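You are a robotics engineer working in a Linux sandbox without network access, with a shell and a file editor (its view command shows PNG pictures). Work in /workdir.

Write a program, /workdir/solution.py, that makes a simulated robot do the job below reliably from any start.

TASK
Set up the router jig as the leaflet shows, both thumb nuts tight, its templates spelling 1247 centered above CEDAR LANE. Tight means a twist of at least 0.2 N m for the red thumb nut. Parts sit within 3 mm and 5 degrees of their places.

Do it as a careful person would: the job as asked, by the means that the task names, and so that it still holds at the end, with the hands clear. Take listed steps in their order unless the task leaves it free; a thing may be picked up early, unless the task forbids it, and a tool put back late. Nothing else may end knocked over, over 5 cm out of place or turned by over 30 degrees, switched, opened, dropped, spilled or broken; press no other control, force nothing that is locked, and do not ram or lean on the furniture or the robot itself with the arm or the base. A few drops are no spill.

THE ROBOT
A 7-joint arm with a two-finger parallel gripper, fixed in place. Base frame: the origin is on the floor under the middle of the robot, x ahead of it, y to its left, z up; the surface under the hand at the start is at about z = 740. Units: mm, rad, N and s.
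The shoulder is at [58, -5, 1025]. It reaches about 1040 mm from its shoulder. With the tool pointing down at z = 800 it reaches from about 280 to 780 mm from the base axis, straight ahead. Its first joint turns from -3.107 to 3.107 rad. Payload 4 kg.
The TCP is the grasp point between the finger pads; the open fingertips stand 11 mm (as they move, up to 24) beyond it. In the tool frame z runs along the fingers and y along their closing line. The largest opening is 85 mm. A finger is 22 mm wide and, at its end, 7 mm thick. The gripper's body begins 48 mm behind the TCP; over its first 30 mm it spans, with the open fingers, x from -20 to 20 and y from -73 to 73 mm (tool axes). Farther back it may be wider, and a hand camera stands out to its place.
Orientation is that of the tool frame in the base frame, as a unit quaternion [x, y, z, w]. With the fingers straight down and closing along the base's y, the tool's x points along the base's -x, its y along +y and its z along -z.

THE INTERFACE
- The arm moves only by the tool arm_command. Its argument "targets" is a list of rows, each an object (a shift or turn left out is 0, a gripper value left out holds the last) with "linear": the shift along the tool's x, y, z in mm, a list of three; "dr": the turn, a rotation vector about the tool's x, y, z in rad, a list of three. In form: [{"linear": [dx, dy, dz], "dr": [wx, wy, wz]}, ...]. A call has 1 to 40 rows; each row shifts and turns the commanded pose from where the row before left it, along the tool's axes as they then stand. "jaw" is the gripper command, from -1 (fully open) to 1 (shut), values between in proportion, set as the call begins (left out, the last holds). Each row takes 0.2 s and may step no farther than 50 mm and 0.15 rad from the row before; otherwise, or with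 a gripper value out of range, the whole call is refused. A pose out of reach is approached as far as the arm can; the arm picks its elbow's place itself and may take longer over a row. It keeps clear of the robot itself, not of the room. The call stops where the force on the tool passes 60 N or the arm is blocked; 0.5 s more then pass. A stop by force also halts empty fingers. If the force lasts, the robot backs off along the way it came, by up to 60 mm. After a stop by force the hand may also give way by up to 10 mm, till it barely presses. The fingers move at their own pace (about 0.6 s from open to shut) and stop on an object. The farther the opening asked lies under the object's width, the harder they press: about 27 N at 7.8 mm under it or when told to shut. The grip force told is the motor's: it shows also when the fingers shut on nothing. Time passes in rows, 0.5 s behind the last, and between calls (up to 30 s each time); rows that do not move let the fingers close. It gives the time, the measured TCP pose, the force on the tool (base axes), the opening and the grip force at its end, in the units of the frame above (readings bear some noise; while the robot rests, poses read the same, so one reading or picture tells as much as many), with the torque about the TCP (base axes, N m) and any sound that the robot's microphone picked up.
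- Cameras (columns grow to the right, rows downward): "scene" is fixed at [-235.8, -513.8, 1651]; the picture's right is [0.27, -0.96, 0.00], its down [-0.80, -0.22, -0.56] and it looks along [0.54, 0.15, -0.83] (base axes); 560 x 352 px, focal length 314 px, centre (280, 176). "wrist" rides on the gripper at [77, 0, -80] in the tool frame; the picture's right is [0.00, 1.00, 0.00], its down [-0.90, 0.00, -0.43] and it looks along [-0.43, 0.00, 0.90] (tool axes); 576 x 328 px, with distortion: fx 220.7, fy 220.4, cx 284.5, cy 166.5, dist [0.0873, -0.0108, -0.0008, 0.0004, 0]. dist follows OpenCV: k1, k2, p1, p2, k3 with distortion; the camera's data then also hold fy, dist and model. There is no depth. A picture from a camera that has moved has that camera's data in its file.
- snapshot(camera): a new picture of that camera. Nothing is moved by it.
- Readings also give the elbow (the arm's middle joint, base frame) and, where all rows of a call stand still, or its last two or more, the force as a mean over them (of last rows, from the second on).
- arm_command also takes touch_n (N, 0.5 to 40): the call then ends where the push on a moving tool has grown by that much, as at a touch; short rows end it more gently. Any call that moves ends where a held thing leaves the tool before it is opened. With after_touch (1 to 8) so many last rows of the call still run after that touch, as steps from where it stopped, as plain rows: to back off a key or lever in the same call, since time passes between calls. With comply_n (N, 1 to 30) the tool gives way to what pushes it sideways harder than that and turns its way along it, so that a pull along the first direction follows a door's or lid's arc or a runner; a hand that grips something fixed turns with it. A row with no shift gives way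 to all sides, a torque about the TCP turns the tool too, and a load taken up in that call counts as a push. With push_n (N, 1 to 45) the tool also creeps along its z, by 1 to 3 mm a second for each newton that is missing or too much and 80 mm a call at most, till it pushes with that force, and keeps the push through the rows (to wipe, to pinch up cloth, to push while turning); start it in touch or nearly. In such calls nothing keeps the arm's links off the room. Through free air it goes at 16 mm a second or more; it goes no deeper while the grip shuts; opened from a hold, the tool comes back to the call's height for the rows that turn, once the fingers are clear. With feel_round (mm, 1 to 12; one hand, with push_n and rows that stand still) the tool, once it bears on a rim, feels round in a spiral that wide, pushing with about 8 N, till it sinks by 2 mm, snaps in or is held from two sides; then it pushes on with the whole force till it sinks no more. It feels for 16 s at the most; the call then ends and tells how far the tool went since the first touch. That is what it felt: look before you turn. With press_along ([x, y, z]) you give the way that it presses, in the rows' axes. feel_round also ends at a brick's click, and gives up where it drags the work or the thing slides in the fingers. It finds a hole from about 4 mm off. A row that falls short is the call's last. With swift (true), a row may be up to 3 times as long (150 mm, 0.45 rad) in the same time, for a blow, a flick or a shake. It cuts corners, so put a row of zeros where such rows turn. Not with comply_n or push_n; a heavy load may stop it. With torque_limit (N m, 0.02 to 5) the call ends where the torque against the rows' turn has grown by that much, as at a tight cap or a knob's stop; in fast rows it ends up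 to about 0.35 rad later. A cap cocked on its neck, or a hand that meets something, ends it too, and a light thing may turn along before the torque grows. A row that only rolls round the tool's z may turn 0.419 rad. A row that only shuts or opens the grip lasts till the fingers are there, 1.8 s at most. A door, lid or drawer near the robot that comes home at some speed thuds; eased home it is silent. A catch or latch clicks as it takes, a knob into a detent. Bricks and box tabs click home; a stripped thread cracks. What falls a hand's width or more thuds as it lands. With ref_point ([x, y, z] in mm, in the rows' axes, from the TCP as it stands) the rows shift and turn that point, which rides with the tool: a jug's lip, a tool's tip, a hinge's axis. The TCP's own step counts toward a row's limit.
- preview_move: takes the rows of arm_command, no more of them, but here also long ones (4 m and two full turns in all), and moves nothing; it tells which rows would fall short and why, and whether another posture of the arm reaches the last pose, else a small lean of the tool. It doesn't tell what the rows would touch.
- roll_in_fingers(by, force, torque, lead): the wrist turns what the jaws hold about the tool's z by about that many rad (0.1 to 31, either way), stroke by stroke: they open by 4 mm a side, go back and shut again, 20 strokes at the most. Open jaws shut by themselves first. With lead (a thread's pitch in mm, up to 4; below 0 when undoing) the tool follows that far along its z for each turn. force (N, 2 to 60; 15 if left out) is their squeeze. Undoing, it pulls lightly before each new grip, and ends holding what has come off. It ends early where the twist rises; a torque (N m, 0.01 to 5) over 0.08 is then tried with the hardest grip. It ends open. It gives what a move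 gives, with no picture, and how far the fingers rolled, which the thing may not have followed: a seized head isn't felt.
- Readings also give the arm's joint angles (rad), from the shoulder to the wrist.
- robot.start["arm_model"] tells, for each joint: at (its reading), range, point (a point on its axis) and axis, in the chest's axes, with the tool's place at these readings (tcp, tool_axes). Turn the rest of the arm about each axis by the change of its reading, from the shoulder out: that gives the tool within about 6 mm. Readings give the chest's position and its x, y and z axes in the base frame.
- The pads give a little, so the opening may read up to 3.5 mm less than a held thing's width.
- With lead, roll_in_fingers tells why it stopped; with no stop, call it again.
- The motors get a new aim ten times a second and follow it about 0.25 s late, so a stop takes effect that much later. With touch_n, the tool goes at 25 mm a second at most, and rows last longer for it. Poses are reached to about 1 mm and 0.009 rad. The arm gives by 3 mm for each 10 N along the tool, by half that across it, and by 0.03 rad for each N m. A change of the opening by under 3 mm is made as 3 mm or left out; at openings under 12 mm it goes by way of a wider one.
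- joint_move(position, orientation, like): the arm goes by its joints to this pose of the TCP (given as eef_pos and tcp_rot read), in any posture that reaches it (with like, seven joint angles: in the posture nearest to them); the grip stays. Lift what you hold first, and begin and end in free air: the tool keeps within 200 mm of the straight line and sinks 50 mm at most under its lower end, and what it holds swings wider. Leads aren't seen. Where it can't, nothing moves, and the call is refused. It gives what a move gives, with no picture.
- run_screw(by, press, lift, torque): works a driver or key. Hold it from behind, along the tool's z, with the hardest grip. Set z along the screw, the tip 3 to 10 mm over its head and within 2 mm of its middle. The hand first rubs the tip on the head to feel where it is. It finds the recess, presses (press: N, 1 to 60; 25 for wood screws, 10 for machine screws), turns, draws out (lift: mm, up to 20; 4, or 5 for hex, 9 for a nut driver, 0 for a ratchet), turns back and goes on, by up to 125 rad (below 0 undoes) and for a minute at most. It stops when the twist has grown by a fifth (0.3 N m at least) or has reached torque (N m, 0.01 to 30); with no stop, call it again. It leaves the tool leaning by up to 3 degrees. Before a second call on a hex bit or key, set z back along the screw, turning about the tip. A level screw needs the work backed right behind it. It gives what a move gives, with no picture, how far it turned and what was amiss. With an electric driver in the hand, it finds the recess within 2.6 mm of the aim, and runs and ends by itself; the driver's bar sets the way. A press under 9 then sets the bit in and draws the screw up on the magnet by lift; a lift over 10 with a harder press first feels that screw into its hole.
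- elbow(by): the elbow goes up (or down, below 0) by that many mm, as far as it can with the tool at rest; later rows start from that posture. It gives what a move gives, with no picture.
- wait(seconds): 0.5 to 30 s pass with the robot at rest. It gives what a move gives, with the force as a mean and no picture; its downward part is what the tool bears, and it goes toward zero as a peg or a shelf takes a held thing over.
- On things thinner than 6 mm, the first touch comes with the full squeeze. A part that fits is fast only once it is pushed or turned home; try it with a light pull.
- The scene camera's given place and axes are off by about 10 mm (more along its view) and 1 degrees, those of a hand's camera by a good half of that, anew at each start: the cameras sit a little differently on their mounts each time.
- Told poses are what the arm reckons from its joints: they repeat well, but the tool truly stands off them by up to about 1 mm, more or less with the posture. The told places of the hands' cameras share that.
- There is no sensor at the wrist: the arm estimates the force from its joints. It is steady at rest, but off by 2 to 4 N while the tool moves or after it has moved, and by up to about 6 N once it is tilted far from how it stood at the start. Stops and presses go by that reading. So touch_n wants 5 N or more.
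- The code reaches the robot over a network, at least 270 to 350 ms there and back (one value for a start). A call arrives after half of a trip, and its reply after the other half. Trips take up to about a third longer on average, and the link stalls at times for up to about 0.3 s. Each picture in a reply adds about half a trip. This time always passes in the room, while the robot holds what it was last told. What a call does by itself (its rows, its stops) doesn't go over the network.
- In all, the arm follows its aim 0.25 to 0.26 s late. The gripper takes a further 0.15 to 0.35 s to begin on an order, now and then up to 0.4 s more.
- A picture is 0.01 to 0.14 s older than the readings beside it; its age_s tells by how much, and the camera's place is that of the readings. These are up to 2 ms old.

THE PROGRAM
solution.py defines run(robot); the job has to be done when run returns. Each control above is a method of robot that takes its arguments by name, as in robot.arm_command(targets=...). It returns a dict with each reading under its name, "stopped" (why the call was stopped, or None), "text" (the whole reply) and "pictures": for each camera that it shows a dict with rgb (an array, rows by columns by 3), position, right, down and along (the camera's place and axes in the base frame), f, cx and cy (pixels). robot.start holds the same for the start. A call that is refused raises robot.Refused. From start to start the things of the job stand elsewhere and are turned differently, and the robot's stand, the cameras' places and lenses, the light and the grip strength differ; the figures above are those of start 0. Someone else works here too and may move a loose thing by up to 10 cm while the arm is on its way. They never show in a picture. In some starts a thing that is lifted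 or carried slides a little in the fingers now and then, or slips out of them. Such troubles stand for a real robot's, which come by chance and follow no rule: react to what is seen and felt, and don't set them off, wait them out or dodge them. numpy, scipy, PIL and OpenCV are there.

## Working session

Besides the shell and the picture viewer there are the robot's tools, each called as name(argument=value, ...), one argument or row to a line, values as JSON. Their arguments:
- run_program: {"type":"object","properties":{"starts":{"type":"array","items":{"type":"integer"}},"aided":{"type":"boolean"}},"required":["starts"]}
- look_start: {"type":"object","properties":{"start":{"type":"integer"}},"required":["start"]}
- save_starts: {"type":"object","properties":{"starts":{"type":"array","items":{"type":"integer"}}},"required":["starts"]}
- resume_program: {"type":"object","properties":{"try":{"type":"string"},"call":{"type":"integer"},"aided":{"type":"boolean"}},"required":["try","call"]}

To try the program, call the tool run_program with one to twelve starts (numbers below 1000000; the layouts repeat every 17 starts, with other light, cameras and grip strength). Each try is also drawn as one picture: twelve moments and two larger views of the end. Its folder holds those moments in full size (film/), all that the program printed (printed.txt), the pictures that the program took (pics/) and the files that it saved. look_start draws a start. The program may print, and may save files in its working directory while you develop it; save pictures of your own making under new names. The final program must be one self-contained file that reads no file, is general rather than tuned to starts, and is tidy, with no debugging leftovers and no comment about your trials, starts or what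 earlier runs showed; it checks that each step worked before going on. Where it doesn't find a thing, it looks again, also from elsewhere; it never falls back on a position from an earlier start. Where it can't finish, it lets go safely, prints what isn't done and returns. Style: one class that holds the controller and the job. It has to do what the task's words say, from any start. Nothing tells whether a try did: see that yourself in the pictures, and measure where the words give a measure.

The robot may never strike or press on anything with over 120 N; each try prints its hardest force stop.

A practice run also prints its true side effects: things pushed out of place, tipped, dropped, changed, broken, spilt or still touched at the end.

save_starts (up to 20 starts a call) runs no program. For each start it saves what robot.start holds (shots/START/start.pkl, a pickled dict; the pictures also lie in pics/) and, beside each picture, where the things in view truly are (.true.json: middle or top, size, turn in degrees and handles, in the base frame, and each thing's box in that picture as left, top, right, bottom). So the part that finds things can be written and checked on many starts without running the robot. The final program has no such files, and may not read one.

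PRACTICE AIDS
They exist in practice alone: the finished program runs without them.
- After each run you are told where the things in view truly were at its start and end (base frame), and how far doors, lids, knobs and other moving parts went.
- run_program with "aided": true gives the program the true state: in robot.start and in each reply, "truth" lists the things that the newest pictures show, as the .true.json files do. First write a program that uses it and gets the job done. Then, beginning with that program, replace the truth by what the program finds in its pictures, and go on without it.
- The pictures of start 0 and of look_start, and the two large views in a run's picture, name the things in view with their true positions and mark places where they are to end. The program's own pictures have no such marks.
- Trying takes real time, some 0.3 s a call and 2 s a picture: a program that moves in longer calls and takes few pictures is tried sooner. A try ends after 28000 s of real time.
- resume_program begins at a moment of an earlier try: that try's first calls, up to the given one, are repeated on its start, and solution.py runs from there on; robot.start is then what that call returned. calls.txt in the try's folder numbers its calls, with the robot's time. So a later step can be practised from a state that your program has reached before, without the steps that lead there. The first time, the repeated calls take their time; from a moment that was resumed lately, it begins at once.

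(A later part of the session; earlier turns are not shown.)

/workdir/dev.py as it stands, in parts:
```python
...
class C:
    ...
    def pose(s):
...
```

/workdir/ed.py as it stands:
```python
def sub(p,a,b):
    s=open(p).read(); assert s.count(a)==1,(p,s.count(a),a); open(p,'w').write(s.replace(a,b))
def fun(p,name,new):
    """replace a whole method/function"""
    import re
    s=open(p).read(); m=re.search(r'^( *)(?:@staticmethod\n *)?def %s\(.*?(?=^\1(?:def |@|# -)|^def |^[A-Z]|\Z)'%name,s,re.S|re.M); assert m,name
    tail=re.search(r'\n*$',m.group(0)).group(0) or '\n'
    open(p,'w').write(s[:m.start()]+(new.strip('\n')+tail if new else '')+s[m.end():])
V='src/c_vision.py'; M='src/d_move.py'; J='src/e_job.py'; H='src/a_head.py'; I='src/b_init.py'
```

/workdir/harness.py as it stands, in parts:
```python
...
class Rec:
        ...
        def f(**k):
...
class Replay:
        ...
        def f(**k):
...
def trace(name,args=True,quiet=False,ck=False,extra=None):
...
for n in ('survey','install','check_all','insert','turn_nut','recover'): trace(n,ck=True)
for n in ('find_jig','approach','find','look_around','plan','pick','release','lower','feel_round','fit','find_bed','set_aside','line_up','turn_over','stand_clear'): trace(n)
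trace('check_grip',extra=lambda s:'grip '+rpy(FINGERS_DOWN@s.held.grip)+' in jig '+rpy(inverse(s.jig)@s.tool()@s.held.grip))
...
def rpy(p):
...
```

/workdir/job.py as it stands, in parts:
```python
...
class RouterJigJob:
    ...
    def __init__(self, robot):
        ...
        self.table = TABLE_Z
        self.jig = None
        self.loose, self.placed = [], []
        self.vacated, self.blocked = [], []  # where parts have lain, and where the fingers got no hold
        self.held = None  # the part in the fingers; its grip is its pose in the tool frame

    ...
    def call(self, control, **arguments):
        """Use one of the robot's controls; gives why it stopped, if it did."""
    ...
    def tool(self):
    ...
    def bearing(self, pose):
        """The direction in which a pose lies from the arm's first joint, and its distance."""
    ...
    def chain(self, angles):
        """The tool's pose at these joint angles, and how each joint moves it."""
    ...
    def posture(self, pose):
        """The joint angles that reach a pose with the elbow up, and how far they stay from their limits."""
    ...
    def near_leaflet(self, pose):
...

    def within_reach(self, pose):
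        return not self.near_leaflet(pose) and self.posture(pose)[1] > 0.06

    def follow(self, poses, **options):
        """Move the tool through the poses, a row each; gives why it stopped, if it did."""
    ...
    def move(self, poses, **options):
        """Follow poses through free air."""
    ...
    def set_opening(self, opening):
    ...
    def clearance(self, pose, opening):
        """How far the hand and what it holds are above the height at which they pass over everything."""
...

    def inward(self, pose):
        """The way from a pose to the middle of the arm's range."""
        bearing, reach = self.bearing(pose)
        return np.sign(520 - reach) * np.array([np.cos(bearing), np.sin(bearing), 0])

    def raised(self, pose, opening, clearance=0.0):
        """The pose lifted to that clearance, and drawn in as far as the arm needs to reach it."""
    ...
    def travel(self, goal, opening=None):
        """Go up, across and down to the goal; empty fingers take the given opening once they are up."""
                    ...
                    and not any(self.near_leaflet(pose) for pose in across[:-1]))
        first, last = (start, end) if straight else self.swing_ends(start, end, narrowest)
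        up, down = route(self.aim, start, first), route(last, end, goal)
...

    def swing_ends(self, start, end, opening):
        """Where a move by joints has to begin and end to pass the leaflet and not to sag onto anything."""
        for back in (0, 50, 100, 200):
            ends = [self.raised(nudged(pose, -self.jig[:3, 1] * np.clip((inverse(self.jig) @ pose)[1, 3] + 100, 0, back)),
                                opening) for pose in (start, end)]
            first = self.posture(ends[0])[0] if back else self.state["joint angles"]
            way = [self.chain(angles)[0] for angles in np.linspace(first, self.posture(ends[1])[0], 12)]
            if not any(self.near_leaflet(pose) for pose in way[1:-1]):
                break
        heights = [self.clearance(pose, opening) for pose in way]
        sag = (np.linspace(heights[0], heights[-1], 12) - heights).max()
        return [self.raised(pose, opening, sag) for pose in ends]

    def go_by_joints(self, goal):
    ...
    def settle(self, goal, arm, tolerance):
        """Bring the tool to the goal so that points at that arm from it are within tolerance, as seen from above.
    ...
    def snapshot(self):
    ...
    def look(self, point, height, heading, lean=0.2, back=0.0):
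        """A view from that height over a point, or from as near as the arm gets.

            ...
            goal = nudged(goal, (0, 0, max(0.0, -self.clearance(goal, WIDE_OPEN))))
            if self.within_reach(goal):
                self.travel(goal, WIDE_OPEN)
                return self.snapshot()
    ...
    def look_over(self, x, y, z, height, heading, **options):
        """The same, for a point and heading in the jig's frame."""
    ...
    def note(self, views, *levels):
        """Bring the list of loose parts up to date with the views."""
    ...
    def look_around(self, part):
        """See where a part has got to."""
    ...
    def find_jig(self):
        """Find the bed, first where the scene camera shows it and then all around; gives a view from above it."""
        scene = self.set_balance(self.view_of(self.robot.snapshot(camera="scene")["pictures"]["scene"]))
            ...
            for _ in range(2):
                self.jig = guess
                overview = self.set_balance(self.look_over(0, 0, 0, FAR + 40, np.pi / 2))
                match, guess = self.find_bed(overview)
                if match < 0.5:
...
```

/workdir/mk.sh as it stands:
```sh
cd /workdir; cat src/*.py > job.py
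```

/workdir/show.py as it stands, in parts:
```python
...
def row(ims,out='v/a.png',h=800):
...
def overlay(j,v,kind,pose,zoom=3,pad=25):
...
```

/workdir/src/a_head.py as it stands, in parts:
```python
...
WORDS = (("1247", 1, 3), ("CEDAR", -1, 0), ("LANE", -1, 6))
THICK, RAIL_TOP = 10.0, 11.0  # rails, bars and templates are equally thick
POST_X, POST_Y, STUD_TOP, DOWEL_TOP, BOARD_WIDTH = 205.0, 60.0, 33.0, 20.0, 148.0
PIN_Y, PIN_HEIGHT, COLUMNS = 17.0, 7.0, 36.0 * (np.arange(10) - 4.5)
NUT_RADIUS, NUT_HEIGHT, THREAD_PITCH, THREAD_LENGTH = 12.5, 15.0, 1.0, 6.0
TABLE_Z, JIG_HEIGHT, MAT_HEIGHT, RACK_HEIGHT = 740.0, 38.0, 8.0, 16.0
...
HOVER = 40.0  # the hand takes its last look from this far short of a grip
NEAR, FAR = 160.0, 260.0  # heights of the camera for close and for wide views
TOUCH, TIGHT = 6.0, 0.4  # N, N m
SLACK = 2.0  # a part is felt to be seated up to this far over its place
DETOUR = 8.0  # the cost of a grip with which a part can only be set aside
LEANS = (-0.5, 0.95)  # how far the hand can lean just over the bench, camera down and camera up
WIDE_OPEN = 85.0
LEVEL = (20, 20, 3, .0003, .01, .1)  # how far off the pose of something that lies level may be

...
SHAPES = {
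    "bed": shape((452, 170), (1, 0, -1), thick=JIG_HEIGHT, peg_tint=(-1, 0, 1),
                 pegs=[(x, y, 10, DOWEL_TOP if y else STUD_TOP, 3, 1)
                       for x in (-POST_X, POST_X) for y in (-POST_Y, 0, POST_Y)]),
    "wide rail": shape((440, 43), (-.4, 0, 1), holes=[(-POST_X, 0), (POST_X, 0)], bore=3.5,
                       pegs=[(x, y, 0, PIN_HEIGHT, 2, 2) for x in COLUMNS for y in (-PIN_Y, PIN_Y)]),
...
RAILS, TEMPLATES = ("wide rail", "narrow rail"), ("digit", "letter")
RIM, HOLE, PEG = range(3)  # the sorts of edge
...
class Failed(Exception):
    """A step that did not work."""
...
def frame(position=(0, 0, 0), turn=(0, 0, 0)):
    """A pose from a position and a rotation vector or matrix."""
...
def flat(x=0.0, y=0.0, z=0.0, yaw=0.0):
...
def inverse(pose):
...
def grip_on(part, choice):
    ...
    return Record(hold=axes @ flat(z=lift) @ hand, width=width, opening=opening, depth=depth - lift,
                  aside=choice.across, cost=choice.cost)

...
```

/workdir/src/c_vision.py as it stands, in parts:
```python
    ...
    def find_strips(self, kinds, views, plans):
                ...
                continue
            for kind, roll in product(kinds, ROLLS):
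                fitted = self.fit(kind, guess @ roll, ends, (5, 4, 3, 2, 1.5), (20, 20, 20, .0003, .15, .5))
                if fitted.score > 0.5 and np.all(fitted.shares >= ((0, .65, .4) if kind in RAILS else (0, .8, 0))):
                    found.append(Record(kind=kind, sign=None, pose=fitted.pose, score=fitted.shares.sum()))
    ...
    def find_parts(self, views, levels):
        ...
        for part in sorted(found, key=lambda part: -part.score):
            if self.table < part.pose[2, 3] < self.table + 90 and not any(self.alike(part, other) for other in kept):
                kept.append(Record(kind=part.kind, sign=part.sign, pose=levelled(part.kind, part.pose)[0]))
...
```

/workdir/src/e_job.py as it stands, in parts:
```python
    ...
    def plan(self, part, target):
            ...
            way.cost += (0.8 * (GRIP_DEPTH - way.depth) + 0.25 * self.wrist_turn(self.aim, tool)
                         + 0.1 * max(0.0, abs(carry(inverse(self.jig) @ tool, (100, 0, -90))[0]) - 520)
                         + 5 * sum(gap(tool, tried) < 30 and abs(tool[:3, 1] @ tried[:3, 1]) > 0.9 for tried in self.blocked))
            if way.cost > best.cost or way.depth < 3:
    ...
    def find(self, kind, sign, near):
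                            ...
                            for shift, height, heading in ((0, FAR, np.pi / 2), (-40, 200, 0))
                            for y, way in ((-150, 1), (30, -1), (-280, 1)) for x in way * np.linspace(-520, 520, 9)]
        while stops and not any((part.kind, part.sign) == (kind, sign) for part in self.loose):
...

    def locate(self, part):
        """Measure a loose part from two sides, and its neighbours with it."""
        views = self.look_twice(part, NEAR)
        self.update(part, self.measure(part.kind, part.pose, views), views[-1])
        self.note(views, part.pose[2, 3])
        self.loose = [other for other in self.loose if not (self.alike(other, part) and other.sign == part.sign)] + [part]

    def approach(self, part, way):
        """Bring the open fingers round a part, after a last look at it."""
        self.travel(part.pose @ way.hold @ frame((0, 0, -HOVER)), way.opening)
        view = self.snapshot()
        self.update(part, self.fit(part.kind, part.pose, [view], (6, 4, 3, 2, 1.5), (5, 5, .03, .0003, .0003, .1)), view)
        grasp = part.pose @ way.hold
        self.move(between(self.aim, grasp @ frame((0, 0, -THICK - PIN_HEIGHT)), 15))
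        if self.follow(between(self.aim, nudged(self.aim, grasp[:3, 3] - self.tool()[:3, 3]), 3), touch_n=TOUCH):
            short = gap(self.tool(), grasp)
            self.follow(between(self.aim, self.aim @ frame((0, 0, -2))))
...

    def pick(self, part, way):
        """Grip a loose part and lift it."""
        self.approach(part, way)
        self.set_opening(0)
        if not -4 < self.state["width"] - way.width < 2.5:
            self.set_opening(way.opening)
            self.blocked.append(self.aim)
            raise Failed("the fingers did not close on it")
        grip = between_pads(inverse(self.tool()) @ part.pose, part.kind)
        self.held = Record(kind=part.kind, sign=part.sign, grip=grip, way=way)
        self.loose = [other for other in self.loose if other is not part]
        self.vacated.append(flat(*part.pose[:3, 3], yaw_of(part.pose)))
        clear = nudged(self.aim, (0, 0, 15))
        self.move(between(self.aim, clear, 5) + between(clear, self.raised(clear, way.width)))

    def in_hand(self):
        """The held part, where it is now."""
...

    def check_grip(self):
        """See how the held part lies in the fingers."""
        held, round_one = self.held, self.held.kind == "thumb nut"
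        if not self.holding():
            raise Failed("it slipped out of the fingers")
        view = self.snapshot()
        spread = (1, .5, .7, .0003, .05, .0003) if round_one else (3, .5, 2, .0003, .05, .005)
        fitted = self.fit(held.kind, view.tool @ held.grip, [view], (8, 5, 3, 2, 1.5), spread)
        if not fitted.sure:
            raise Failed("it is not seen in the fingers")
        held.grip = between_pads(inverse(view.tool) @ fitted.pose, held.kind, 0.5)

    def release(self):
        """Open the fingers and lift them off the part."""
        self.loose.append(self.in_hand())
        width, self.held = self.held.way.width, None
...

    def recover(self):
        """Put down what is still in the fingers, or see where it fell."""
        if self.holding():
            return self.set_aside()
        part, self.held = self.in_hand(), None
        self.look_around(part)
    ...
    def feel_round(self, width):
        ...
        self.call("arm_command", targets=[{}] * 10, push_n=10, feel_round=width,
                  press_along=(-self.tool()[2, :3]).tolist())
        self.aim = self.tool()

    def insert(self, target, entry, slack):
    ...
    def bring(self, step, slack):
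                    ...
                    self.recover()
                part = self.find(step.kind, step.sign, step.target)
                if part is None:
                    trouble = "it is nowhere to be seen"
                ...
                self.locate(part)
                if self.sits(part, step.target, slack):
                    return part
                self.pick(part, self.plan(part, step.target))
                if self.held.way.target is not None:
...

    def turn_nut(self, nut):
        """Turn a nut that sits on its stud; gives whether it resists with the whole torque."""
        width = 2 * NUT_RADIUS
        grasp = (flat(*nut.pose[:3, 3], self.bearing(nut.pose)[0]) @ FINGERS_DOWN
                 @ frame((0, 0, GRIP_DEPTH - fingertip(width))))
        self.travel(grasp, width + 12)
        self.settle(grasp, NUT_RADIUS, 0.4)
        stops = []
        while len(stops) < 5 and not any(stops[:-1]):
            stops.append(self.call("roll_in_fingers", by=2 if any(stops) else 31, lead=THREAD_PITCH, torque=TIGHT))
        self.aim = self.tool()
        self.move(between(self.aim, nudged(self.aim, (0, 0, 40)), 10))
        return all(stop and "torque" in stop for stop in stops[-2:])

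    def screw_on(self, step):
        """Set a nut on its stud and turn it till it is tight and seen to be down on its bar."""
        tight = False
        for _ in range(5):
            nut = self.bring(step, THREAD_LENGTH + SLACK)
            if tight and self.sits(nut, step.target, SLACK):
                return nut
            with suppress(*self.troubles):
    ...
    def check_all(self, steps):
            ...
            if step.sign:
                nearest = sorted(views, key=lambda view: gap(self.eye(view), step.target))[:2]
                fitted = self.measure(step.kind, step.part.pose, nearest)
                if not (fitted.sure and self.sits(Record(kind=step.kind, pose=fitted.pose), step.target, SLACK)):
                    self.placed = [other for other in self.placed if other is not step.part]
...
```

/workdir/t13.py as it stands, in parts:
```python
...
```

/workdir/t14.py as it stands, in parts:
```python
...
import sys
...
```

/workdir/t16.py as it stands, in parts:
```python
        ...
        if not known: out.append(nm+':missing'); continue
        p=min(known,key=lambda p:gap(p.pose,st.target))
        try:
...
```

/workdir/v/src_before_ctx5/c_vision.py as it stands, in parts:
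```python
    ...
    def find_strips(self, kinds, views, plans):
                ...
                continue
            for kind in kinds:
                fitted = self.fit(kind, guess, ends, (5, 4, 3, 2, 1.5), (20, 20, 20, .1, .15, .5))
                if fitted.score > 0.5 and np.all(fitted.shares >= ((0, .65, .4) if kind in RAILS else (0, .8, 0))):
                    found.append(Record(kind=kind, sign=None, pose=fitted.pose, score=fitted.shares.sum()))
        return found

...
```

```bash
cd /workdir && cat > t32.py <<'EOF'
from t21 import *
S=[s for s in load('wide_rail') if s.ctx=='locate' and s.tilt<.5]
ims=[]
for s in S:
    j=s.j; q=inverse(j.jig); p=q@s.res; z0=11 if p[2,3]>0 else -12
    if 2.5<abs(p[2,3]-z0)<12 and not s.run.endswith('105'):
        o=[]
        for dz in (-6,-4,-2,0,2,4):
            p[2,3]=z0+dz; f=j.fit(s.kind,j.jig@p,s.views,(4,3,2,1.5),(20,20,.001,.0003,.0003,.3)); o.append('%.2f/%.2f'%(f.match,f.shares[2]))
            if dz==0 and len(ims)<4: ims+=[show.overlay(j,v,s.kind,f.pose,zoom=3,pad=10) for v in s.views]
        print(s.run,s.ks,s.kind,z0,o)
show.row(ims,h=1000)
EOF
python t32.py
```

```text
022_start112 [66, 68] wide rail 11 ['0.62/0.41', '0.63/0.39', '0.60/0.31', '0.63/0.48', '0.58/0.34', '0.51/0.23']
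022_start112 [84, 86] wide rail 11 ['0.57/0.36', '0.59/0.43', '0.56/0.36', '0.57/0.43', '0.50/0.29', '0.48/0.26']
022_start112 [139, 141] narrow rail 11 ['0.71/0.36', '0.73/0.38', '0.72/0.41', '0.78/0.56', '0.72/0.43', '0.68/0.36']
022_start112 [176, 178] narrow rail 11 ['0.71/0.42', '0.74/0.46', '0.73/0.43', '0.79/0.61', '0.74/0.50', '0.69/0.36']
022_start112 [211, 213] narrow rail -12 ['0.71/0.40', '0.70/0.31', '0.70/0.34', '0.77/0.54', '0.73/0.42', '0.71/0.38']
```

View /workdir/v/a.png

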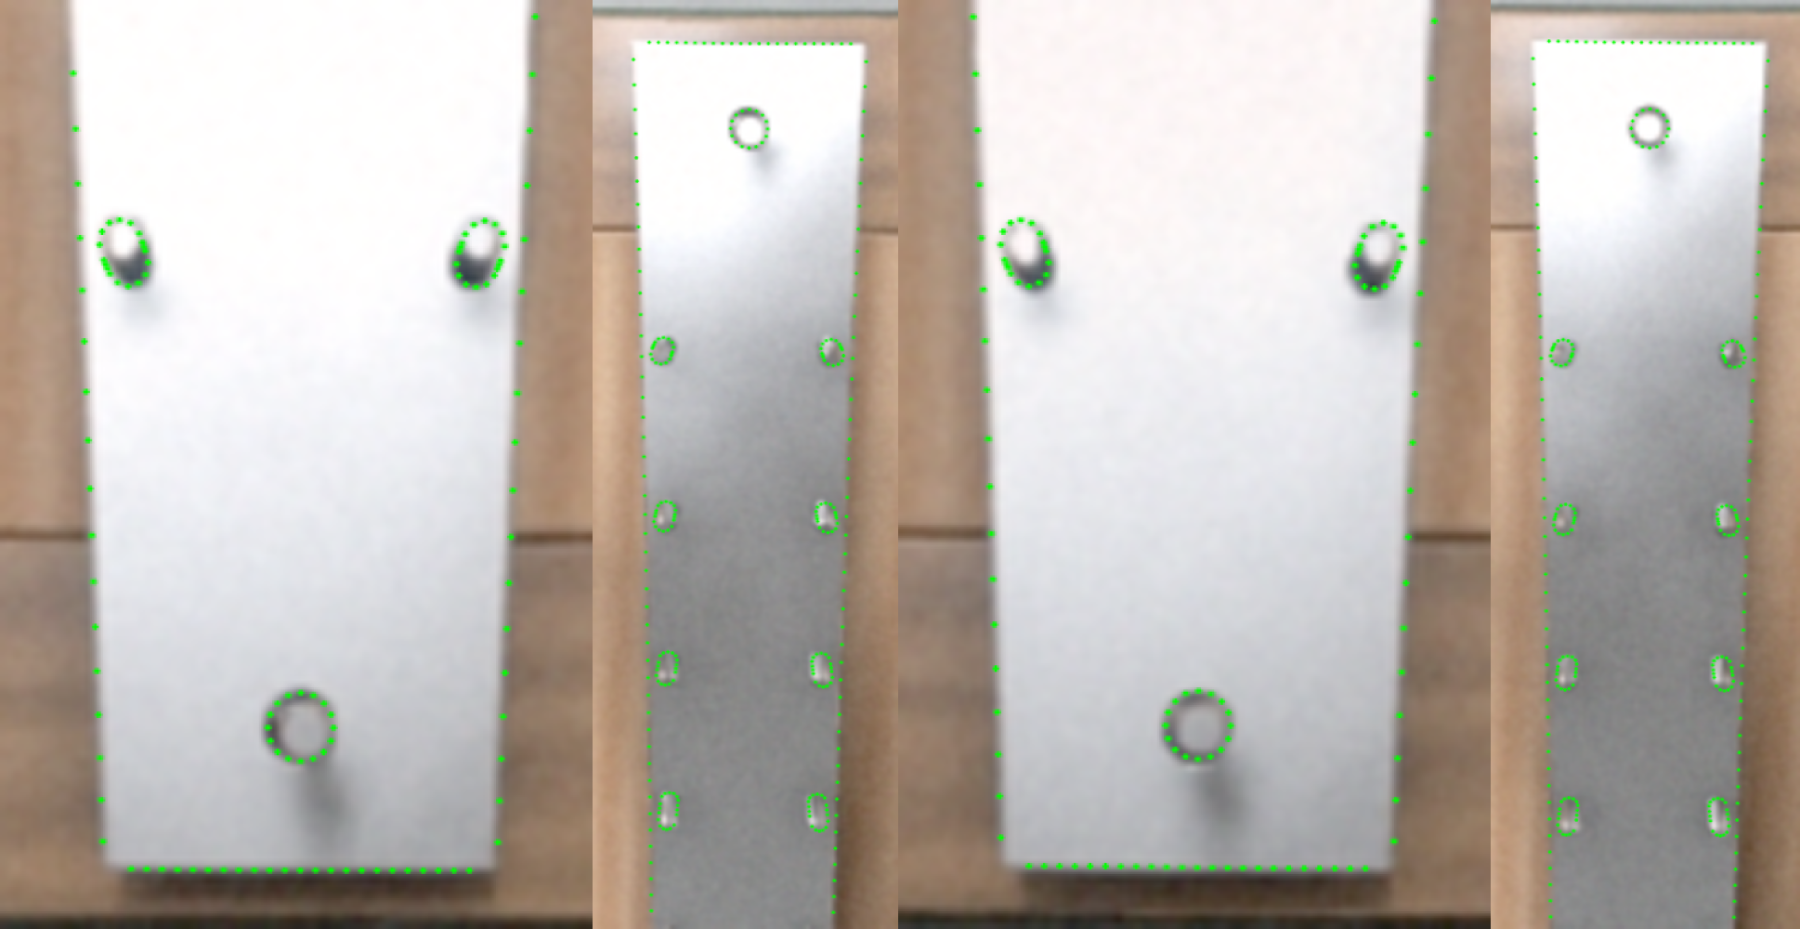

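```bash
cd /workdir && python - <<'EOF'
from ed import *
sub(H,'''WIDE_OPEN = 85.0
''','''SPAN = 540.0  # the hand stays this near the middle of the jig: furniture may stand past the mats
WIDE_OPEN = 85.0
''')
sub(H,'''DETOUR = 8.0 ''','''FIRM_DEPTH = 5.0  # a shallower grip only serves to draw a part to a better place
DETOUR = 8.0 ''')
sub(H,'''                  aside=choice.across, cost=choice.cost)''','''                  aside=choice.across or depth - lift < FIRM_DEPTH,
                  cost=choice.cost + DETOUR * (depth - lift < FIRM_DEPTH))''')
sub(I,'''        self.jig = None
''','''        self.jig, self.jig_in_doubt = None, False
''')
sub(I,'''        self.held = None ''','''        self.doubted = None  # the part that a last look has not found
        self.held = None ''')

# ---- moving
sub(M,'''    def within_reach(self, pose):''','''    def overhang(self, pose, opening=WIDE_OPEN):
        """How far the hand reaches out past the ends of the bench."""
        return max(0.0, np.abs(carry(inverse(self.jig) @ pose, hand_points(opening))[:, 0]).max() - SPAN)

    def within_reach(self, pose):''')
fun(M,'inward','''
    def inward(self, pose):
        """The way from a pose to the near edge of the bed, where the arm reaches well and nothing stands."""
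        way = (carry(self.jig, (0, -100, 0)) - pose[:3, 3]) * (1, 1, 0)
        return way / max(norm(way), 100)
''')
fun(M,'swing_ends','''
    def swing_ends(self, start, end, opening):
        """Where a move by joints has to begin and end to pass leaflet and furniture and not to sag onto anything."""
        for back in (0, 40, 80, 130, 200):
            ends = [self.raised(nudged(pose, back * self.inward(pose)), opening) for pose in (start, end)]
            first = self.posture(ends[0])[0] if back else self.state["joint angles"]
            way = [self.chain(angles)[0] for angles in np.linspace(first, self.posture(ends[1])[0], 12)]
            if not any(self.near_leaflet(pose) or self.overhang(pose) for pose in way[1:-1]):
                break
        heights = [self.clearance(pose, opening) for pose in way]
        sag = (np.linspace(heights[0], heights[-1], 12) - heights).max()
        return [self.raised(pose, opening, sag) for pose in ends]
''')
sub(M,'''            if self.within_reach(goal):
                self.travel(goal, WIDE_OPEN)''','''            if self.within_reach(goal) and not self.overhang(goal):
                self.travel(goal, WIDE_OPEN)''')
fun(M,'look_twice','''
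    def look_twice(self, part, height, turn=0.0):
        """Views from over the two halves of a rail, or from over either side of a smaller part."""
        if part.kind in RAILS:
            points, turn = carry(part.pose, [(-110, 0, 0), (110, 0, 0)]), turn + np.pi / 2
        else:
            points = carry(flat(*part.pose[:3, 3], self.bearing(part.pose)[0]), [(0, -45, 0), (0, 45, 0)])
        heading = yaw_of(self.aim) + wrap(2 * (yaw_of(part.pose) + turn - yaw_of(self.aim))) / 2
        return [self.look(point, height, heading, back=15)
                for point in sorted(points, key=lambda point: norm(point - self.aim[:3, 3]))]
''')
fun(M,'survey','''
    def sight_bed(self, rise=0):
        """The bed's rough pose, from above it, and close views of its two ends."""
        overview = self.look_over(0, 0, rise, FAR + 40, np.pi / 2)
        rough = max((self.fit("bed", guess, [overview], (12, 8, 5, 3, 2), LEVEL)
                     for guess in (self.jig, self.find_bed(overview)[1])), key=lambda fitted: fitted.match).pose
        return rough, [self.look(carry(rough, (x, 0, rise)), NEAR, yaw_of(rough) + heading)
                       for x, heading in ((POST_X, np.pi), (-POST_X, np.pi), (-POST_X, 0), (POST_X, 0))]

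    def check_jig(self):
        """See whether the bed has slid; if so, the parts on it have gone along."""
        fitted = self.fit("bed", *self.sight_bed(), spread=LEVEL)
        slide, ends = fitted.pose @ inverse(self.jig), carry(self.jig, [(-POST_X, 0, 0), (POST_X, 0, 0)])
        if fitted.sure and norm((carry(slide, ends) - ends)[:, :2]).max() > 0.7:
            self.jig = fitted.pose
            for part in self.placed:
                part.pose = slide @ part.pose
        self.jig_in_doubt = False

    def survey(self, rise):
        """Find the jig, calibrate the hand camera over the templates, and list the loose parts.

        All views are taken rise higher than usual.
        """
        self.mount_error, self.calibrated, self.table = np.eye(4), False, TABLE_Z
        self.find_jig()
        views, wide = [], []
        for side in (-1, 1):
            out, x, z = np.pi * (side < 0), side * 365, rise - 20
            wide += [self.look_over(side * far, y, z, FAR, out) for far, y in ((190, -150), (340, -80), (470, -20))]
            views += [wide[-2], self.look_over(x, -65, z, 230, np.pi / 2 - side * 0.6, lean=0.6, back=-40),
                      self.look_over(x, -65, z, NEAR, np.pi / 2, lean=-0.1, back=50),
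                      self.look_over(side * 335, -65, z, 190, out + np.pi)]
        marks = self.calibrate(views)
        self.jig, ends = self.sight_bed(rise)
        self.refine_mount(marks + [Record(kind="bed", pose=self.jig, views=ends)], (5, 3, 2), (2, 1.5), (1.5,))
        fitted = self.fit("bed", self.jig, ends, spread=LEVEL)
        if fitted.score < 0.6:
            raise Failed("the bed is not where it seemed to be")
        self.jig = fitted.pose
        self.note(wide + views[1:4] + views[5:], self.table + 21)
''')
sub(M,'''and then all around; gives a view from above it."""''','''and then all around."""''')
sub(M,'''                    self.jig = guess
                    return overview''','''                    self.jig = guess
                    return''')
sub(M,'''                overview = self.set_balance(self.look_over(0, 0, 0, FAR + 40, np.pi / 2))
                match, guess = self.find_bed(overview)''','''                match, guess = self.find_bed(self.set_balance(self.look_over(0, 0, 0, FAR + 40, np.pi / 2)))''')

# ---- job
sub(J,'''                         + 0.1 * max(0.0, abs(carry(inverse(self.jig) @ tool, (100, 0, -90))[0]) - 520)
''','''                         + 0.2 * self.overhang(tool @ frame((0, 0, -HOVER)), way.opening)
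''')
sub(J,'''np.linspace(-520, 520, 9)''','''np.linspace(-480, 480, 9)''')
fun(J,'update','''
    def shows(self, part, fitted, view):
        """Whether it is the part that has been fitted."""
        return fitted.sure and (not part.sign or self.read_glyph(part.kind, fitted.pose, view)[1] == part.sign)
''')
fun(J,'locate','''
    def locate(self, part):
        """Measure a loose part from two sides, and its neighbours with it; if it is gone, see where it has got to."""
        for height, turn in ((NEAR, 0), (NEAR + 30, np.pi * (part.kind in RAILS) or np.pi / 2)):
            views = self.look_twice(part, height, turn)
            fitted = self.measure(part.kind, part.pose, views)
            if self.shows(part, fitted, views[-1]):
                part.pose = fitted.pose
                self.note(views, part.pose[2, 3])
                self.loose = [other for other in self.loose
                              if not (self.alike(other, part) and other.sign == part.sign)] + [part]
                return
        self.loose = [other for other in self.loose if other is not part]
        self.look_around(part)
        raise Failed("it is no longer where it was")
''')
sub(J,'''(NEAR + 30, np.pi * (part.kind in RAILS) or np.pi / 2)''','''(NEAR + 30, np.pi / 2)''')
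sub(J,'''        self.update(part, self.fit(part.kind, part.pose, [view], (6, 4, 3, 2, 1.5), (5, 5, .03, .0003, .0003, .1)), view)
''','''        fitted = self.fit(part.kind, part.pose, [view], (6, 4, 3, 2, 1.5), (5, 5, .03, .0003, .0003, .1))
        if self.shows(part, fitted, view):
            part.pose = fitted.pose
        elif part is not self.doubted:
            self.doubted = part
            raise Failed("it is not seen under the hand")
''')
fun(J,'pick','''
    def pick(self, part, way):
        """Grip a loose part and lift it a little."""
        self.approach(part, way)
        self.set_opening(0)
        if not -4 < self.state["width"] - way.width < 2.5:
            self.set_opening(way.opening)
            self.blocked.append(self.aim)
            raise Failed("the fingers did not close on it")
        grip = between_pads(inverse(self.tool()) @ part.pose, part.kind)
        self.held = Record(kind=part.kind, sign=part.sign, grip=grip, way=way)
        self.loose = [other for other in self.loose if other is not part]
        if way.depth >= FIRM_DEPTH:
            self.vacated.append(flat(*part.pose[:3, 3], yaw_of(part.pose)))
        self.move(between(self.aim, nudged(self.aim, (0, 0, 15)), 5))
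''')
fun(J,'check_grip','''
    def check_grip(self):
        """See how the held part lies in the fingers; it can pivot and slide in them, but not upward."""
        if not self.holding():
            raise Failed("it slipped out of the fingers")
        held, view = self.held, self.snapshot()
        for sag in (2, .01):
            spread = (1, .5, sag / 3, .0003, .05, .0003) if held.kind == "thumb nut" else (3, .5, sag, .0003, .05, .005)
            fitted = self.fit(held.kind, view.tool @ held.grip, [view], (8, 5, 3, 2, 1.5), spread)
            if fitted.pose[2, 3] < (view.tool @ held.grip)[2, 3] + 0.3:
                break
        if not fitted.sure:
            raise Failed("it is not seen in the fingers")
        held.grip = between_pads(inverse(view.tool) @ fitted.pose, held.kind, 0.5)
''')
sub(J,'''    def recover(self):''','''    def draw_in(self):
        """Shift a part on which the fingers have little hold to a freer place close by, nearer the robot."""
        part, others = self.in_hand(), self.loose + self.placed
        top = carry(part.pose, skin(BOXES[part.kind][0] * (1, 1, 0), 6)) - (0, 0, 15)

        def merit(shift):
            room = min(self.room(top + share * shift, others) for share in (0.5, 1))
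            return min(room, 6) + 0.1 * shift @ self.inward(part.pose) - 50 * (not self.within_reach(nudged(self.aim, shift)))

        self.move(between(self.aim, nudged(self.aim, max(ring((0, 0), 40, 12)[0], key=merit)), 5))
        self.lower(self.in_hand().pose[2, 3] - THICK - self.table)
        self.release()

    def recover(self):''')
sub(J,'''        if self.holding():
            return self.set_aside()
''','''        if self.holding():
            return self.set_aside() if self.held.way.depth >= FIRM_DEPTH else self.draw_in()
''')
sub(J,'''                  press_along=(-self.tool()[2, :3]).tolist())
        self.aim = self.tool()
''','''                  press_along=(-self.tool()[2, :3]).tolist())
        self.aim, self.jig_in_doubt = self.tool(), True
''')
fun(J,'sits','''
    def sits(self, part, step, slack):
        """Whether a part is seen to lie the right way round with its holes on their pegs, and not too high."""
        holes = np.array([(*hole, 0) for hole in SHAPES[part.kind].holes])
        on_seat = inverse(self.jig @ step.place) @ part.pose
        offsets = [carry(on_seat @ flat(yaw=turn), holes) - holes for turn in like_turns(part.kind)]
        return part.pose[2, 2] > 0.9 and any(norm(offset[:, :2]).max() < step.play and -5 < offset[:, 2].min()
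                                             and offset[:, 2].max() < slack + 1 for offset in offsets)
''')
sub(J,'''                part = self.find(step.kind, step.sign, step.target)
''','''                if self.jig_in_doubt:
                    self.check_jig()
                part = self.find(step.kind, step.sign, self.jig @ step.place)
''')
sub(J,'''                if self.sits(part, step.target, slack):
                    return part
                self.pick(part, self.plan(part, step.target))''','''                if self.sits(part, step, slack):
                    return part
                self.pick(part, self.plan(part, self.jig @ step.place))''')
fun(J,'turn_nut','''
    def turn_nut(self, nut):
        """Run a nut down its stud and give it a last twist with the hardest grip; gives whether it resisted."""
        width = 2 * NUT_RADIUS
        height = self.jig[2, 3] + RAIL_TOP + THICK + 4 + fingertip(width)
        grasp = flat(*nut.pose[:2, 3], height, self.bearing(nut.pose)[0]) @ FINGERS_DOWN
        self.travel(grasp, width + 12)
        self.jig_in_doubt = True
        for _ in range(4):
            self.settle(grasp, NUT_RADIUS, 0.5)
            stopped = self.call("roll_in_fingers", by=15, lead=THREAD_PITCH, torque=TIGHT)
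            self.aim = self.tool()
            grasp = frame(grasp[:3, 3], self.aim[:3, :3])
            if stopped:
                break
        self.set_opening(0)
        resisted = self.follow([self.aim @ flat(yaw=turn) for turn in np.arange(1, 13) * 0.04], torque_limit=0.25)
        self.set_opening(width + 12)
        self.move(between(self.aim, nudged(self.aim, (0, 0, 40)), 10))
        return any("torque" in reason or "N m" in reason for reason in (stopped, resisted) if reason)
''')
sub(J,'''            if tight and self.sits(nut, step.target, SLACK):''','''            if tight and self.sits(nut, step, SLACK):''')
fun(J,'steps','''
    @staticmethod
    def steps():
        """The parts in the leaflet's order: each one's place, and how far its pegs stand above its underside."""
        def step(kind, x, y, z, peg_top, yaw=0.0, sign=None):
            return Record(kind=kind, sign=sign, place=flat(x, y, z, yaw), part=None,
                          entry=peg_top - z + SHAPES[kind].thick, play=6 if kind == "thumb nut" else 2)

        return ([step("wide rail", 0, 0, RAIL_TOP, STUD_TOP)]
                + [step("narrow rail", 0, y, RAIL_TOP, DOWEL_TOP) for y in (POST_Y, -POST_Y)]
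                + [step("clamp bar", x, 0, RAIL_TOP + THICK, STUD_TOP, np.pi / 2) for x in (-POST_X, POST_X)]
                + [step("thumb nut", x, 0, RAIL_TOP + THICK + NUT_HEIGHT, STUD_TOP) for x in (-POST_X, POST_X)]
                + [step("digit" if sign.isdigit() else "letter", x, row * (POST_Y + PIN_Y) / 2, RAIL_TOP + THICK,
                        RAIL_TOP + THICK, sign=sign) for word, row, first in WORDS for sign, x in zip(word, COLUMNS[first:])])
''')
sub(J,'''gap(self.eye(view), step.target))[:2]''','''gap(self.eye(view), step.part.pose))[:2]''')
sub(J,'''pose=fitted.pose), step.target, SLACK)):''','''pose=fitted.pose), step, SLACK)):''')
EOF
sh mk.sh; python -c "import job"; grep -n "def sits" -B2 src/e_job.py; grep -n "def steps" -B3 src/e_job.py
sed -i "s/st.target/(j.jig@st.place)/g" t16.py; time python t16.py 15 16 0 6 1 3
```

```text
219-        raise Failed("it does not go onto its pegs")
220-
221:    def sits(self, part, step, slack):
289-    # -------------------------------------------------------------------------------------- the job
290-
291-    @staticmethod
292:    def steps():
15 6s cl:c8.7 d5.2 lean151 roll6 room10.5 r799 t0 | cl:c17.9 d4.1 lean160 roll-11 room11.2 r736 t14 ASIDE
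16 5s cl:c5.3 d7.0 lean160 roll3 room10.9 r789 t0 | cl:missing | N:c9.3 d6.7 lean143 roll2 room12.0 r735 t14
0 0s C:c4.8 d8.5 lean180 roll0 room0.9 r501 t0 | E:missing
6 0s th:c1.3 d8.5 lean149 roll0 room18.9 r651 t32 ASIDE | E:missing
1 1s na:c4.2 d7.5 lean169 roll-3 room20.4 r215 t0
3 1s cl:c5.9 d5.1 lean180 roll9 room8.8 r704 t12 | A:c9.2 d8.5 lean180 roll0 room-0.8 r551 t0
real	0m14.118s
user	0m14.261s
sys	0m0.032s
```

```bash
cd /workdir && sed -i "s/'set_aside','line_up','turn_over','stand_clear')/'set_aside','line_up','draw_in','stand_clear')/" harness.py && cat >> harness.py <<'EOF'
trace('check_jig',extra=lambda s:'jig '+rpy(s.jig))
EOF
time python t13.py 022_start118 022_start117 022_start102 019_start20 019_start26 019_start27 022_start108
cat > t33.py <<'EOF'
from t14 import *
for L in range(17):
    try: j=load(L)
    except Exception as e: print(L,e); continue
    j.state=j.__dict__.get('state'); out=[]
    def travel(goal,o=None): j.aim=goal
    j.travel=travel; j.snapshot=lambda: j.aim
    look0=j.look
    def look(point,height,heading,lean=.2,back=0):
        t=look0(point,height,heading,lean,back); cam=(t@j.mount@j.mount_error)[:3,3]; want=carry(flat(*point,heading),(back,0,height))
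        d=np.degrees(wrap(yaw_of(t)-heading)); 
        if norm((cam-want)[:2])>1 or abs(d)>1: out.append('%s:sh%.0f,turn%.0f'%(carry(inverse(j.jig),point)[:2].round(),norm((cam-want)[:2]),d))
        return t
    j.look=look
    for side in (-1,1):
        o, x, z = np.pi * (side < 0), side * 365, -20
        [j.look_over(side * far, y, z, FAR, o) for far, y in ((190, -150), (340, -80), (470, -20))]
        j.look_over(x, -65, z, 230, np.pi / 2 - side * 0.6, lean=0.6, back=-40); j.look_over(x, -65, z, NEAR, np.pi / 2, lean=-0.1, back=50); j.look_over(side * 335, -65, z, 190, o + np.pi)
    for x,h in ((POST_X, np.pi), (-POST_X, np.pi), (-POST_X, 0), (POST_X, 0)): j.look_over(x,0,0,NEAR,h)
    out.append('|')
    for p in j.loose: j.look_twice(p,NEAR)
    print(L,' '.join(out))
EOF
python t33.py
```

```text
022_start118 layout 16 21 37.7s 12457AACDEELNRccnnttw
022_start117 layout 15 22 27.8s 12457AACDEELMNRccnnttw
022_start102 layout 0 21 33.2s 12457AACDELMNRccnnttw
019_start20 layout 3 22 35.6s 12457AACDEELMNRccnnttw
019_start26 layout 9 23 60.4s 12457AACDEELMNRcccnnttw
019_start27 layout 10 24 25.4s 12457AACDEELMNRcccnnnttw
022_start108 layout 6 21 23.0s 12457AACDELMNRccnnttw
0 | [-383. -265.]:sh30,turn-180 [-478. -126.]:sh21,turn90 [-443. -209.]:sh30,turn-180 [-495.  -49.]:sh40,turn0 [390.  24.]:sh30,turn-180 [457. -37.]:sh30,turn-180
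1 [365. -65.]:sh57,turn-90 | [ 105. -122.]:sh21,turn90 [ 105. -173.]:sh21,turn90 [ 105. -224.]:sh21,turn90 [-115. -225.]:sh30,turn-180 [-434.  105.]:sh30,turn-180 [-494.   38.]:sh15,turn-180 [-419.   51.]:sh30,turn-180 [-476.  -18.]:sh21,turn-90 [-440. -131.]:sh30,turn-180 [ 456. -135.]:sh30,turn180 [-443. -153.]:sh30,turn-180 [-478. -236.]:sh21,turn90
2 | [ -82. -239.]:sh21,turn90 [-396.   45.]:sh30,turn-180 [384. 111.]:sh30,turn-180 [455.  56.]:sh30,turn-180 [-483.  -53.]:sh40,turn0 [377. -11.]:sh30,turn180 [442. -73.]:sh30,turn180 [-450. -120.]:sh30,turn-180 [ 398. -145.]:sh30,turn-180 [ 451. -217.]:sh30,turn-180 [-427. -145.]:sh30,turn-180 [-488. -211.]:sh22,turn-180 [273.  70.]:sh30,turn180
3 | [-100. -147.]:sh30,turn-180 [ -97. -197.]:sh21,turn90 [ 125. -237.]:sh30,turn-180 [ -95. -248.]:sh30,turn-180 [-394.   41.]:sh30,turn-180 [ 462. -173.]:sh30,turn-180 [-446. -124.]:sh30,turn-180 [-466. -202.]:sh21,turn-90 [ 404. -162.]:sh30,turn180 [ 453. -238.]:sh30,turn180
4 [365. -65.]:sh57,turn-90 | [ 125. -124.]:sh21,turn90 [ -95. -173.]:sh30,turn-180 [ 125. -175.]:sh21,turn90 [ 124. -226.]:sh21,turn-90 [394.  42.]:sh30,turn-180 [-389.   99.]:sh30,turn-180 [-452.   35.]:sh30,turn-180 [-468.  -41.]:sh21,turn90 [-446.  -99.]:sh30,turn-180 [-393.  -26.]:sh30,turn-180 [401. -38.]:sh30,turn-180 [ 447. -125.]:sh30,turn-180 [ 448. -241.]:sh30,turn180 [-395. -182.]:sh30,turn-180 [-429. -265.]:sh30,turn-180
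5 | [-101. -177.]:sh21,turn90 [-102. -126.]:sh30,turn-180 [-100. -227.]:sh21,turn90 [407. -49.]:sh30,turn-180 [403.  -5.]:sh30,turn180 [-498. -114.]:sh46,turn-180 [ 413. -172.]:sh30,turn-180 [ 457. -251.]:sh30,turn-180 [-456. -223.]:sh30,turn-180
6 | [ -88. -257.]:sh30,turn-180 [ 132. -262.]:sh30,turn-180 [324.  70.]:sh30,turn180 [399.  20.]:sh30,turn180 [-384.   91.]:sh30,turn-180 [-457.   39.]:sh30,turn-180 [ 388. -107.]:sh30,turn180 [-441. -140.]:sh30,turn-180 [-464. -264.]:sh21,turn90 [405. -31.]:sh30,turn-180 [-497.  -71.]:sh10,turn-180 [-433.   -9.]:sh30,turn-180
7 | [-123. -237.]:sh21,turn90 [-327.  125.]:sh30,turn-180 [-408.   86.]:sh21,turn-90 [308.  85.]:sh30,turn180 [382.  34.]:sh30,turn180 [-378.   15.]:sh30,turn-180 [-453.  -35.]:sh30,turn-180 [ 465. -102.]:sh21,turn-90 [-415. -129.]:sh30,turn-180 [-490. -185.]:sh40,turn0 [ 393. -139.]:sh30,turn-180 [ 448. -211.]:sh30,turn-180 [-498.  -89.]:sh46,turn-180
8 | [ 126. -230.]:sh30,turn-180 [ -94. -226.]:sh30,turn-180 [395.  63.]:sh30,turn180 [-378.  113.]:sh30,turn-180 [-449.   57.]:sh30,turn-180 [ 450. -102.]:sh30,turn-180 [-444. -126.]:sh30,turn-180
9 | [ -93. -144.]:sh30,turn-180 [ -92. -195.]:sh21,turn90 [ -90. -245.]:sh21,turn90 [277. 128.]:sh21,turn-90 [350.  76.]:sh21,turn-90 [381. -60.]:sh30,turn-180 [317.   4.]:sh30,turn-180 [401. 106.]:sh21,turn90 [466.  43.]:sh40,turn0 [-395.  -31.]:sh30,turn-180 [-463.  -78.]:sh21,turn90 [ 438. -212.]:sh30,turn180 [-410.   41.]:sh30,turn-180 [-486.   -8.]:sh23,turn-180 [460. -34.]:sh30,turn180 [399.  33.]:sh30,turn180
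10 | [  95. -236.]:sh30,turn-180 [294. 115.]:sh30,turn-180 [373.  71.]:sh30,turn-180 [-404.   12.]:sh30,turn-180 [-474.  -45.]:sh21,turn-90 [-494. -112.]:sh40,turn0 [ 445. -207.]:sh30,turn180 [-256. -205.]:sh30,turn-180 [-486. -238.]:sh21,turn90 [449. -38.]:sh30,turn-180 [379.  19.]:sh30,turn-180
11 [365. -65.]:sh57,turn-90 | [ 110. -133.]:sh21,turn90 [ 110. -184.]:sh21,turn90 [ 110. -235.]:sh21,turn90 [-110. -235.]:sh30,turn-180 [400.  50.]:sh30,turn180 [-300.  126.]:sh21,turn90 [-371.   70.]:sh30,turn-180 [-416.   69.]:sh30,turn-180 [-475.    1.]:sh21,turn-90 [ 405. -165.]:sh30,turn-180 [ 453. -242.]:sh30,turn-180
12 | [-434.  -49.]:sh30,turn-180 [-489. -120.]:sh30,turn-180 [ 327. -228.]:sh30,turn-180 [-240. -147.]:sh30,turn-180 [ 459. -200.]:sh30,turn-180
13 | [-429.   87.]:sh30,turn-180 [-496.   27.]:sh12,turn-180 [437. -46.]:sh30,turn-180 [-383. -210.]:sh30,turn-180 [384. -52.]:sh30,turn-180 [ 450. -114.]:sh30,turn-180 [-385.  -59.]:sh30,turn-180 [-445. -126.]:sh30,turn-180 [ 386. -140.]:sh30,turn180 [ 444. -209.]:sh30,turn180
14 | [  93. -133.]:sh30,turn-180 [  93. -184.]:sh30,turn-180 [  94. -235.]:sh21,turn90 [388. 103.]:sh21,turn-90 [464.  55.]:sh30,turn180 [-382.   19.]:sh30,turn-180 [-450.  -39.]:sh30,turn-180 [397.   3.]:sh30,turn-180 [468. -52.]:sh30,turn-180 [-386. -208.]:sh30,turn-180 [382. -64.]:sh30,turn-180 [ 450. -122.]:sh30,turn-180 [-319.   17.]:sh30,turn-180 [-391.  -37.]:sh30,turn-180 [ 460. -197.]:sh30,turn-180 [-398. -165.]:sh30,turn-180 [-452. -238.]:sh30,turn-180
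15 | [-417.  119.]:sh21,turn90 [-488.   64.]:sh20,turn90 [ 398. -124.]:sh30,turn180 [388. -67.]:sh30,turn-180 [ 456. -126.]:sh30,turn-180 [-401. -114.]:sh30,turn-180 [-475. -158.]:sh21,turn-90 [ 397. -210.]:sh30,turn-180 [-333.   25.]:sh30,turn-180 [-405.  -29.]:sh30,turn-180 [-332.  -21.]:sh30,turn-180 [-255.   26.]:sh30,turn-180 [-405. -190.]:sh30,turn-180 [-455. -265.]:sh30,turn-180 [-491.   -5.]:sh21,turn90
16 [-470.  -20.]:sh40,turn0 [-335.  -65.]:sh0,turn180 | [-317.   89.]:sh21,turn90 [-392.   39.]:sh21,turn90 [300. 121.]:sh21,turn90 [-427.  -62.]:sh30,turn-180 [-488. -129.]:sh19,turn-180 [ 393. -198.]:sh30,turn-180 [-434. -134.]:sh30,turn-180 [-489. -205.]:sh18,turn-180 [ 401. -124.]:sh30,turn-180 [ 471. -180.]:sh30,turn-180 [-375.    3.]:sh30,turn-180 [-442.  -56.]:sh30,turn-180 [443.  -6.]:sh30,turn-180
real	4m5.090s
user	4m4.505s
sys	0m0.865s
```

```bash
cd /workdir && python - <<'EOF'
from ed import *
sub(V,'''            for kind, roll in product(kinds, ROLLS):
                fitted = self.fit(kind, guess @ roll, ends, (5, 4, 3, 2, 1.5), (20, 20, 20, .0003, .15, .5))
''','''            for kind in kinds:
                fitted = self.fit(kind, guess, ends, (5, 4, 3, 2, 1.5), (20, 20, 20, .1, .15, .5))
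                if kind == "clamp bar" and fitted.shares[HOLE] > 0.6:
                    fitted = self.measure(kind, fitted.pose, ends)
''')
EOF
sh mk.sh; cat > t34.py <<'EOF'
from t15 import *
import multiprocessing as mp
def go(run):
    j,V=first(run); vs=list(V.values()); vs=vs[1:7]+vs[9:15]; out=[]; t=time.process_time()
    for k,v in enumerate(vs):
        for p in j.find_strips(('clamp bar',),[v],[j.plan_view(v,j.table+21)]):
            f=j.measure(p.kind,p.pose,[v]); q=inverse(j.jig)@p.pose
            out.append('(%.0f,%.0f,%.0f t%.0f s%.2f h%.2f)'%(*q[:3,3],np.degrees(tilt_of(q)),f.score,f.shares[1]))
    return run[9:]+' %.0fs '%(time.process_time()-t)+' '.join(sorted(out))
if __name__=='__main__':
    with mp.Pool(2) as P: print('\n'.join(P.map(go,sys.argv[1:])))
EOF
python t34.py 022_start118 022_start117 022_start102 019_start20 019_start26 019_start27 022_start108 022_start112 022_start105
```

```text
Traceback (most recent call last):
  File "/workdir/t34.py", line 11, in <module>
    with mp.Pool(2) as P: print('\n'.join(P.map(go,sys.argv[1:])))
                                                   ^^^
NameError: name 'sys' is not defined. Did you forget to import 'sys'?
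```

```bash
cd /workdir && sed -i '1a import sys' t34.py && python t34.py 022_start118 022_start117 022_start102 019_start20 019_start26 019_start27 022_start108 022_start112 022_start105
```

```text
118 7s (-355,64,-22 t0 s0.95 h1.00) (-355,64,-22 t0 s0.97 h1.00) (-355,64,-22 t0 s1.00 h0.90) (342,105,-25 t0 s0.74 h1.00)
117 4s (-453,91,-22 t0 s0.92 h0.94) (413,91,-22 t14 s0.99 h1.00) (413,91,-22 t9 s0.87 h1.00)
102 6s (-354,64,-22 t0 s0.99 h0.92) (-355,64,-21 t0 s0.91 h1.00) (-355,64,-21 t0 s0.95 h1.00) (268,8,-12 t11 s0.50 h0.83) (361,65,-22 t0 s0.85 h0.98) (361,65,-22 t0 s0.91 h0.98) (362,65,-22 t0 s0.87 h0.98) (362,66,-22 t0 s0.85 h1.00)
20 7s (-355,64,-22 t0 s0.97 h0.93) (-355,64,-22 t0 s1.00 h0.90) (-355,64,-23 t0 s0.96 h0.90) (-355,64,-23 t0 s0.97 h0.90) (-356,64,-22 t0 s0.92 h1.00) (370,100,-24 t12 s0.60 h0.71) (370,100,-24 t12 s0.96 h1.00) (370,100,-24 t12 s0.98 h1.00)
26 5s (-353,45,2 t28 s0.33 h0.54) (-355,63,-21 t0 s0.98 h1.00) (-355,64,-22 t0 s0.94 h1.00) (313,101,-22 t5 s0.89 h1.00) (314,101,-22 t5 s0.88 h1.00) (38,-253,-39 t0 s0.76 h0.91)
27 10s (-36,-165,-40 t0 s0.58 h0.80) (-384,100,-23 t5 s0.97 h1.00) (-6,-180,-28 t38 s0.51 h0.60) (-72,-181,-33 t45 s0.50 h0.88) (333,93,-22 t13 s0.90 h1.00) (334,94,-23 t14 s0.91 h1.00) (79,-211,-55 t23 s0.53 h0.85) (81,-131,-56 t41 s0.62 h0.75) (86,-170,-31 t22 s0.51 h0.96) (86,-190,-39 t17 s0.52 h0.81)
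108 4s (-17,-292,-82 t26 s0.31 h0.90) (-420,65,-22 t0 s0.99 h1.00) (-422,66,-22 t0 s1.00 h0.95) (151,-229,-51 t10 s0.66 h1.00) (360,45,-22 t0 s0.86 h1.00) (361,45,-22 t0 s1.00 h1.00) (361,46,-21 t0 s0.97 h1.00)
112 11s (-384,101,-23 t4 s0.98 h0.98) (-385,101,-22 t5 s0.95 h1.00) (258,118,-4 t13 s0.56 h0.85) (263,102,4 t12 s0.51 h0.44) (334,93,-21 t14 s0.82 h1.00) (334,93,-21 t14 s0.90 h1.00) (334,93,-22 t11 s0.87 h1.00) (334,94,-22 t14 s0.89 h1.00) (81,-246,-45 t5 s0.53 h0.75)
105 6s (-355,64,-22 t0 s0.95 h0.94) (-355,64,-22 t0 s0.96 h1.00) (-355,64,-22 t0 s1.00 h0.94) (-355,65,-22 t0 s0.98 h1.00) (370,100,-24 t12 s0.97 h1.00) (370,101,-24 t11 s0.95 h1.00) (370,99,-23 t11 s0.89 h1.00)
```

```bash
cd /workdir && python - <<'EOF'
from ed import *
sub(V,'''                if fitted.score > 0.5 and np.all(fitted.shares >= ((0, .65, .4) if kind in RAILS else (0, .8, 0))):''',
'''                if np.all(np.r_[fitted.score, fitted.shares[HOLE:]] >= ((.5, .65, .4) if kind in RAILS else (.7, .85, 0))):''')
sub(V,'''if self.table < part.pose[2, 3] <''','''if self.table + 5 < part.pose[2, 3] <''')
EOF
sh mk.sh; (python t13.py 022_start118 022_start117 022_start102 & python t13.py 019_start26 019_start27 022_start112; wait); cat solution.py
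```

```text
022_start118 layout 16 21 17.2s 12457AACDEELNRccnnttw
022_start117 layout 15 22 13.5s 12457AACDEELMNRccnnttw
022_start102 layout 0 21 16.1s 12457AACDELMNRccnnttw
019_start26 layout 9 22 19.2s 12457AACDEELMNRccnnttw
019_start27 layout 10 22 17.6s 12457AACDEELMNRccnnttw
022_start112 layout 10 23 25.9s 12457AACDEELMNRccnnnttw
import sys; sys.path.insert(0,'/workdir')
from harness import *
def run(robot):
    j=Dev(robot)
    try: j.work()
    except Exception: traceback.print_exc(file=j.out); traceback.print_exc(limit=-2)
    j.checkpoint('end')
```

```bash
cd /workdir && python - <<'EOF'
from t14 import *
j=load(10)
for p in j.loose:
    if 'rail' in p.kind: print(p.kind,rpy(inverse(j.jig)@p.pose))
EOF
grep -m1 "< note" runs/022_start112/log.txt | cut -c1-600
```

```text
narrow rail (-11.15 -128.95 -11.41 yaw -2.38 pitch 0.00 roll -0.00)
wide rail (-13.30 -180.02 -12.39 yaw -2.33 pitch 0.00 roll 0.00)
narrow rail (-15.31 -230.80 -12.01 yaw -2.59 pitch 0.56 roll -0.00)
narrow rail (-212.23 -212.24 18.79 yaw -3.92 pitch 5.18 roll -0.00)
 < note   na(-11,-129,-12,t0) wi(-13,-180,-12,t0) na(-15,-231,-12,t1) na(-212,-212,18,t5) cl(334,93,-21,t13) cl(-384,101,-23,t5) L(-355,-174,-19,t0) A(365,-20,-19,t0) D(295,-10,-19,t0) 7(415,-93,-20,t0) 1(-355,-92,-19,t0) C(355,-175,-19,t0) 2(286,-79,-19,t0) A(-295,-10,-19,t0) N(-463,-79,-21,t11) R(295,-175,-19,t0) E(415,-176,-22,t0) 5(-355,-10,-19,t0) E(-459,-202,-22,t12) 4(-290,-234,-23,t11) M(-295,-93,-19,t0) th(-439,-16,-13,t0) th(417,-8,-19,t0)
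```

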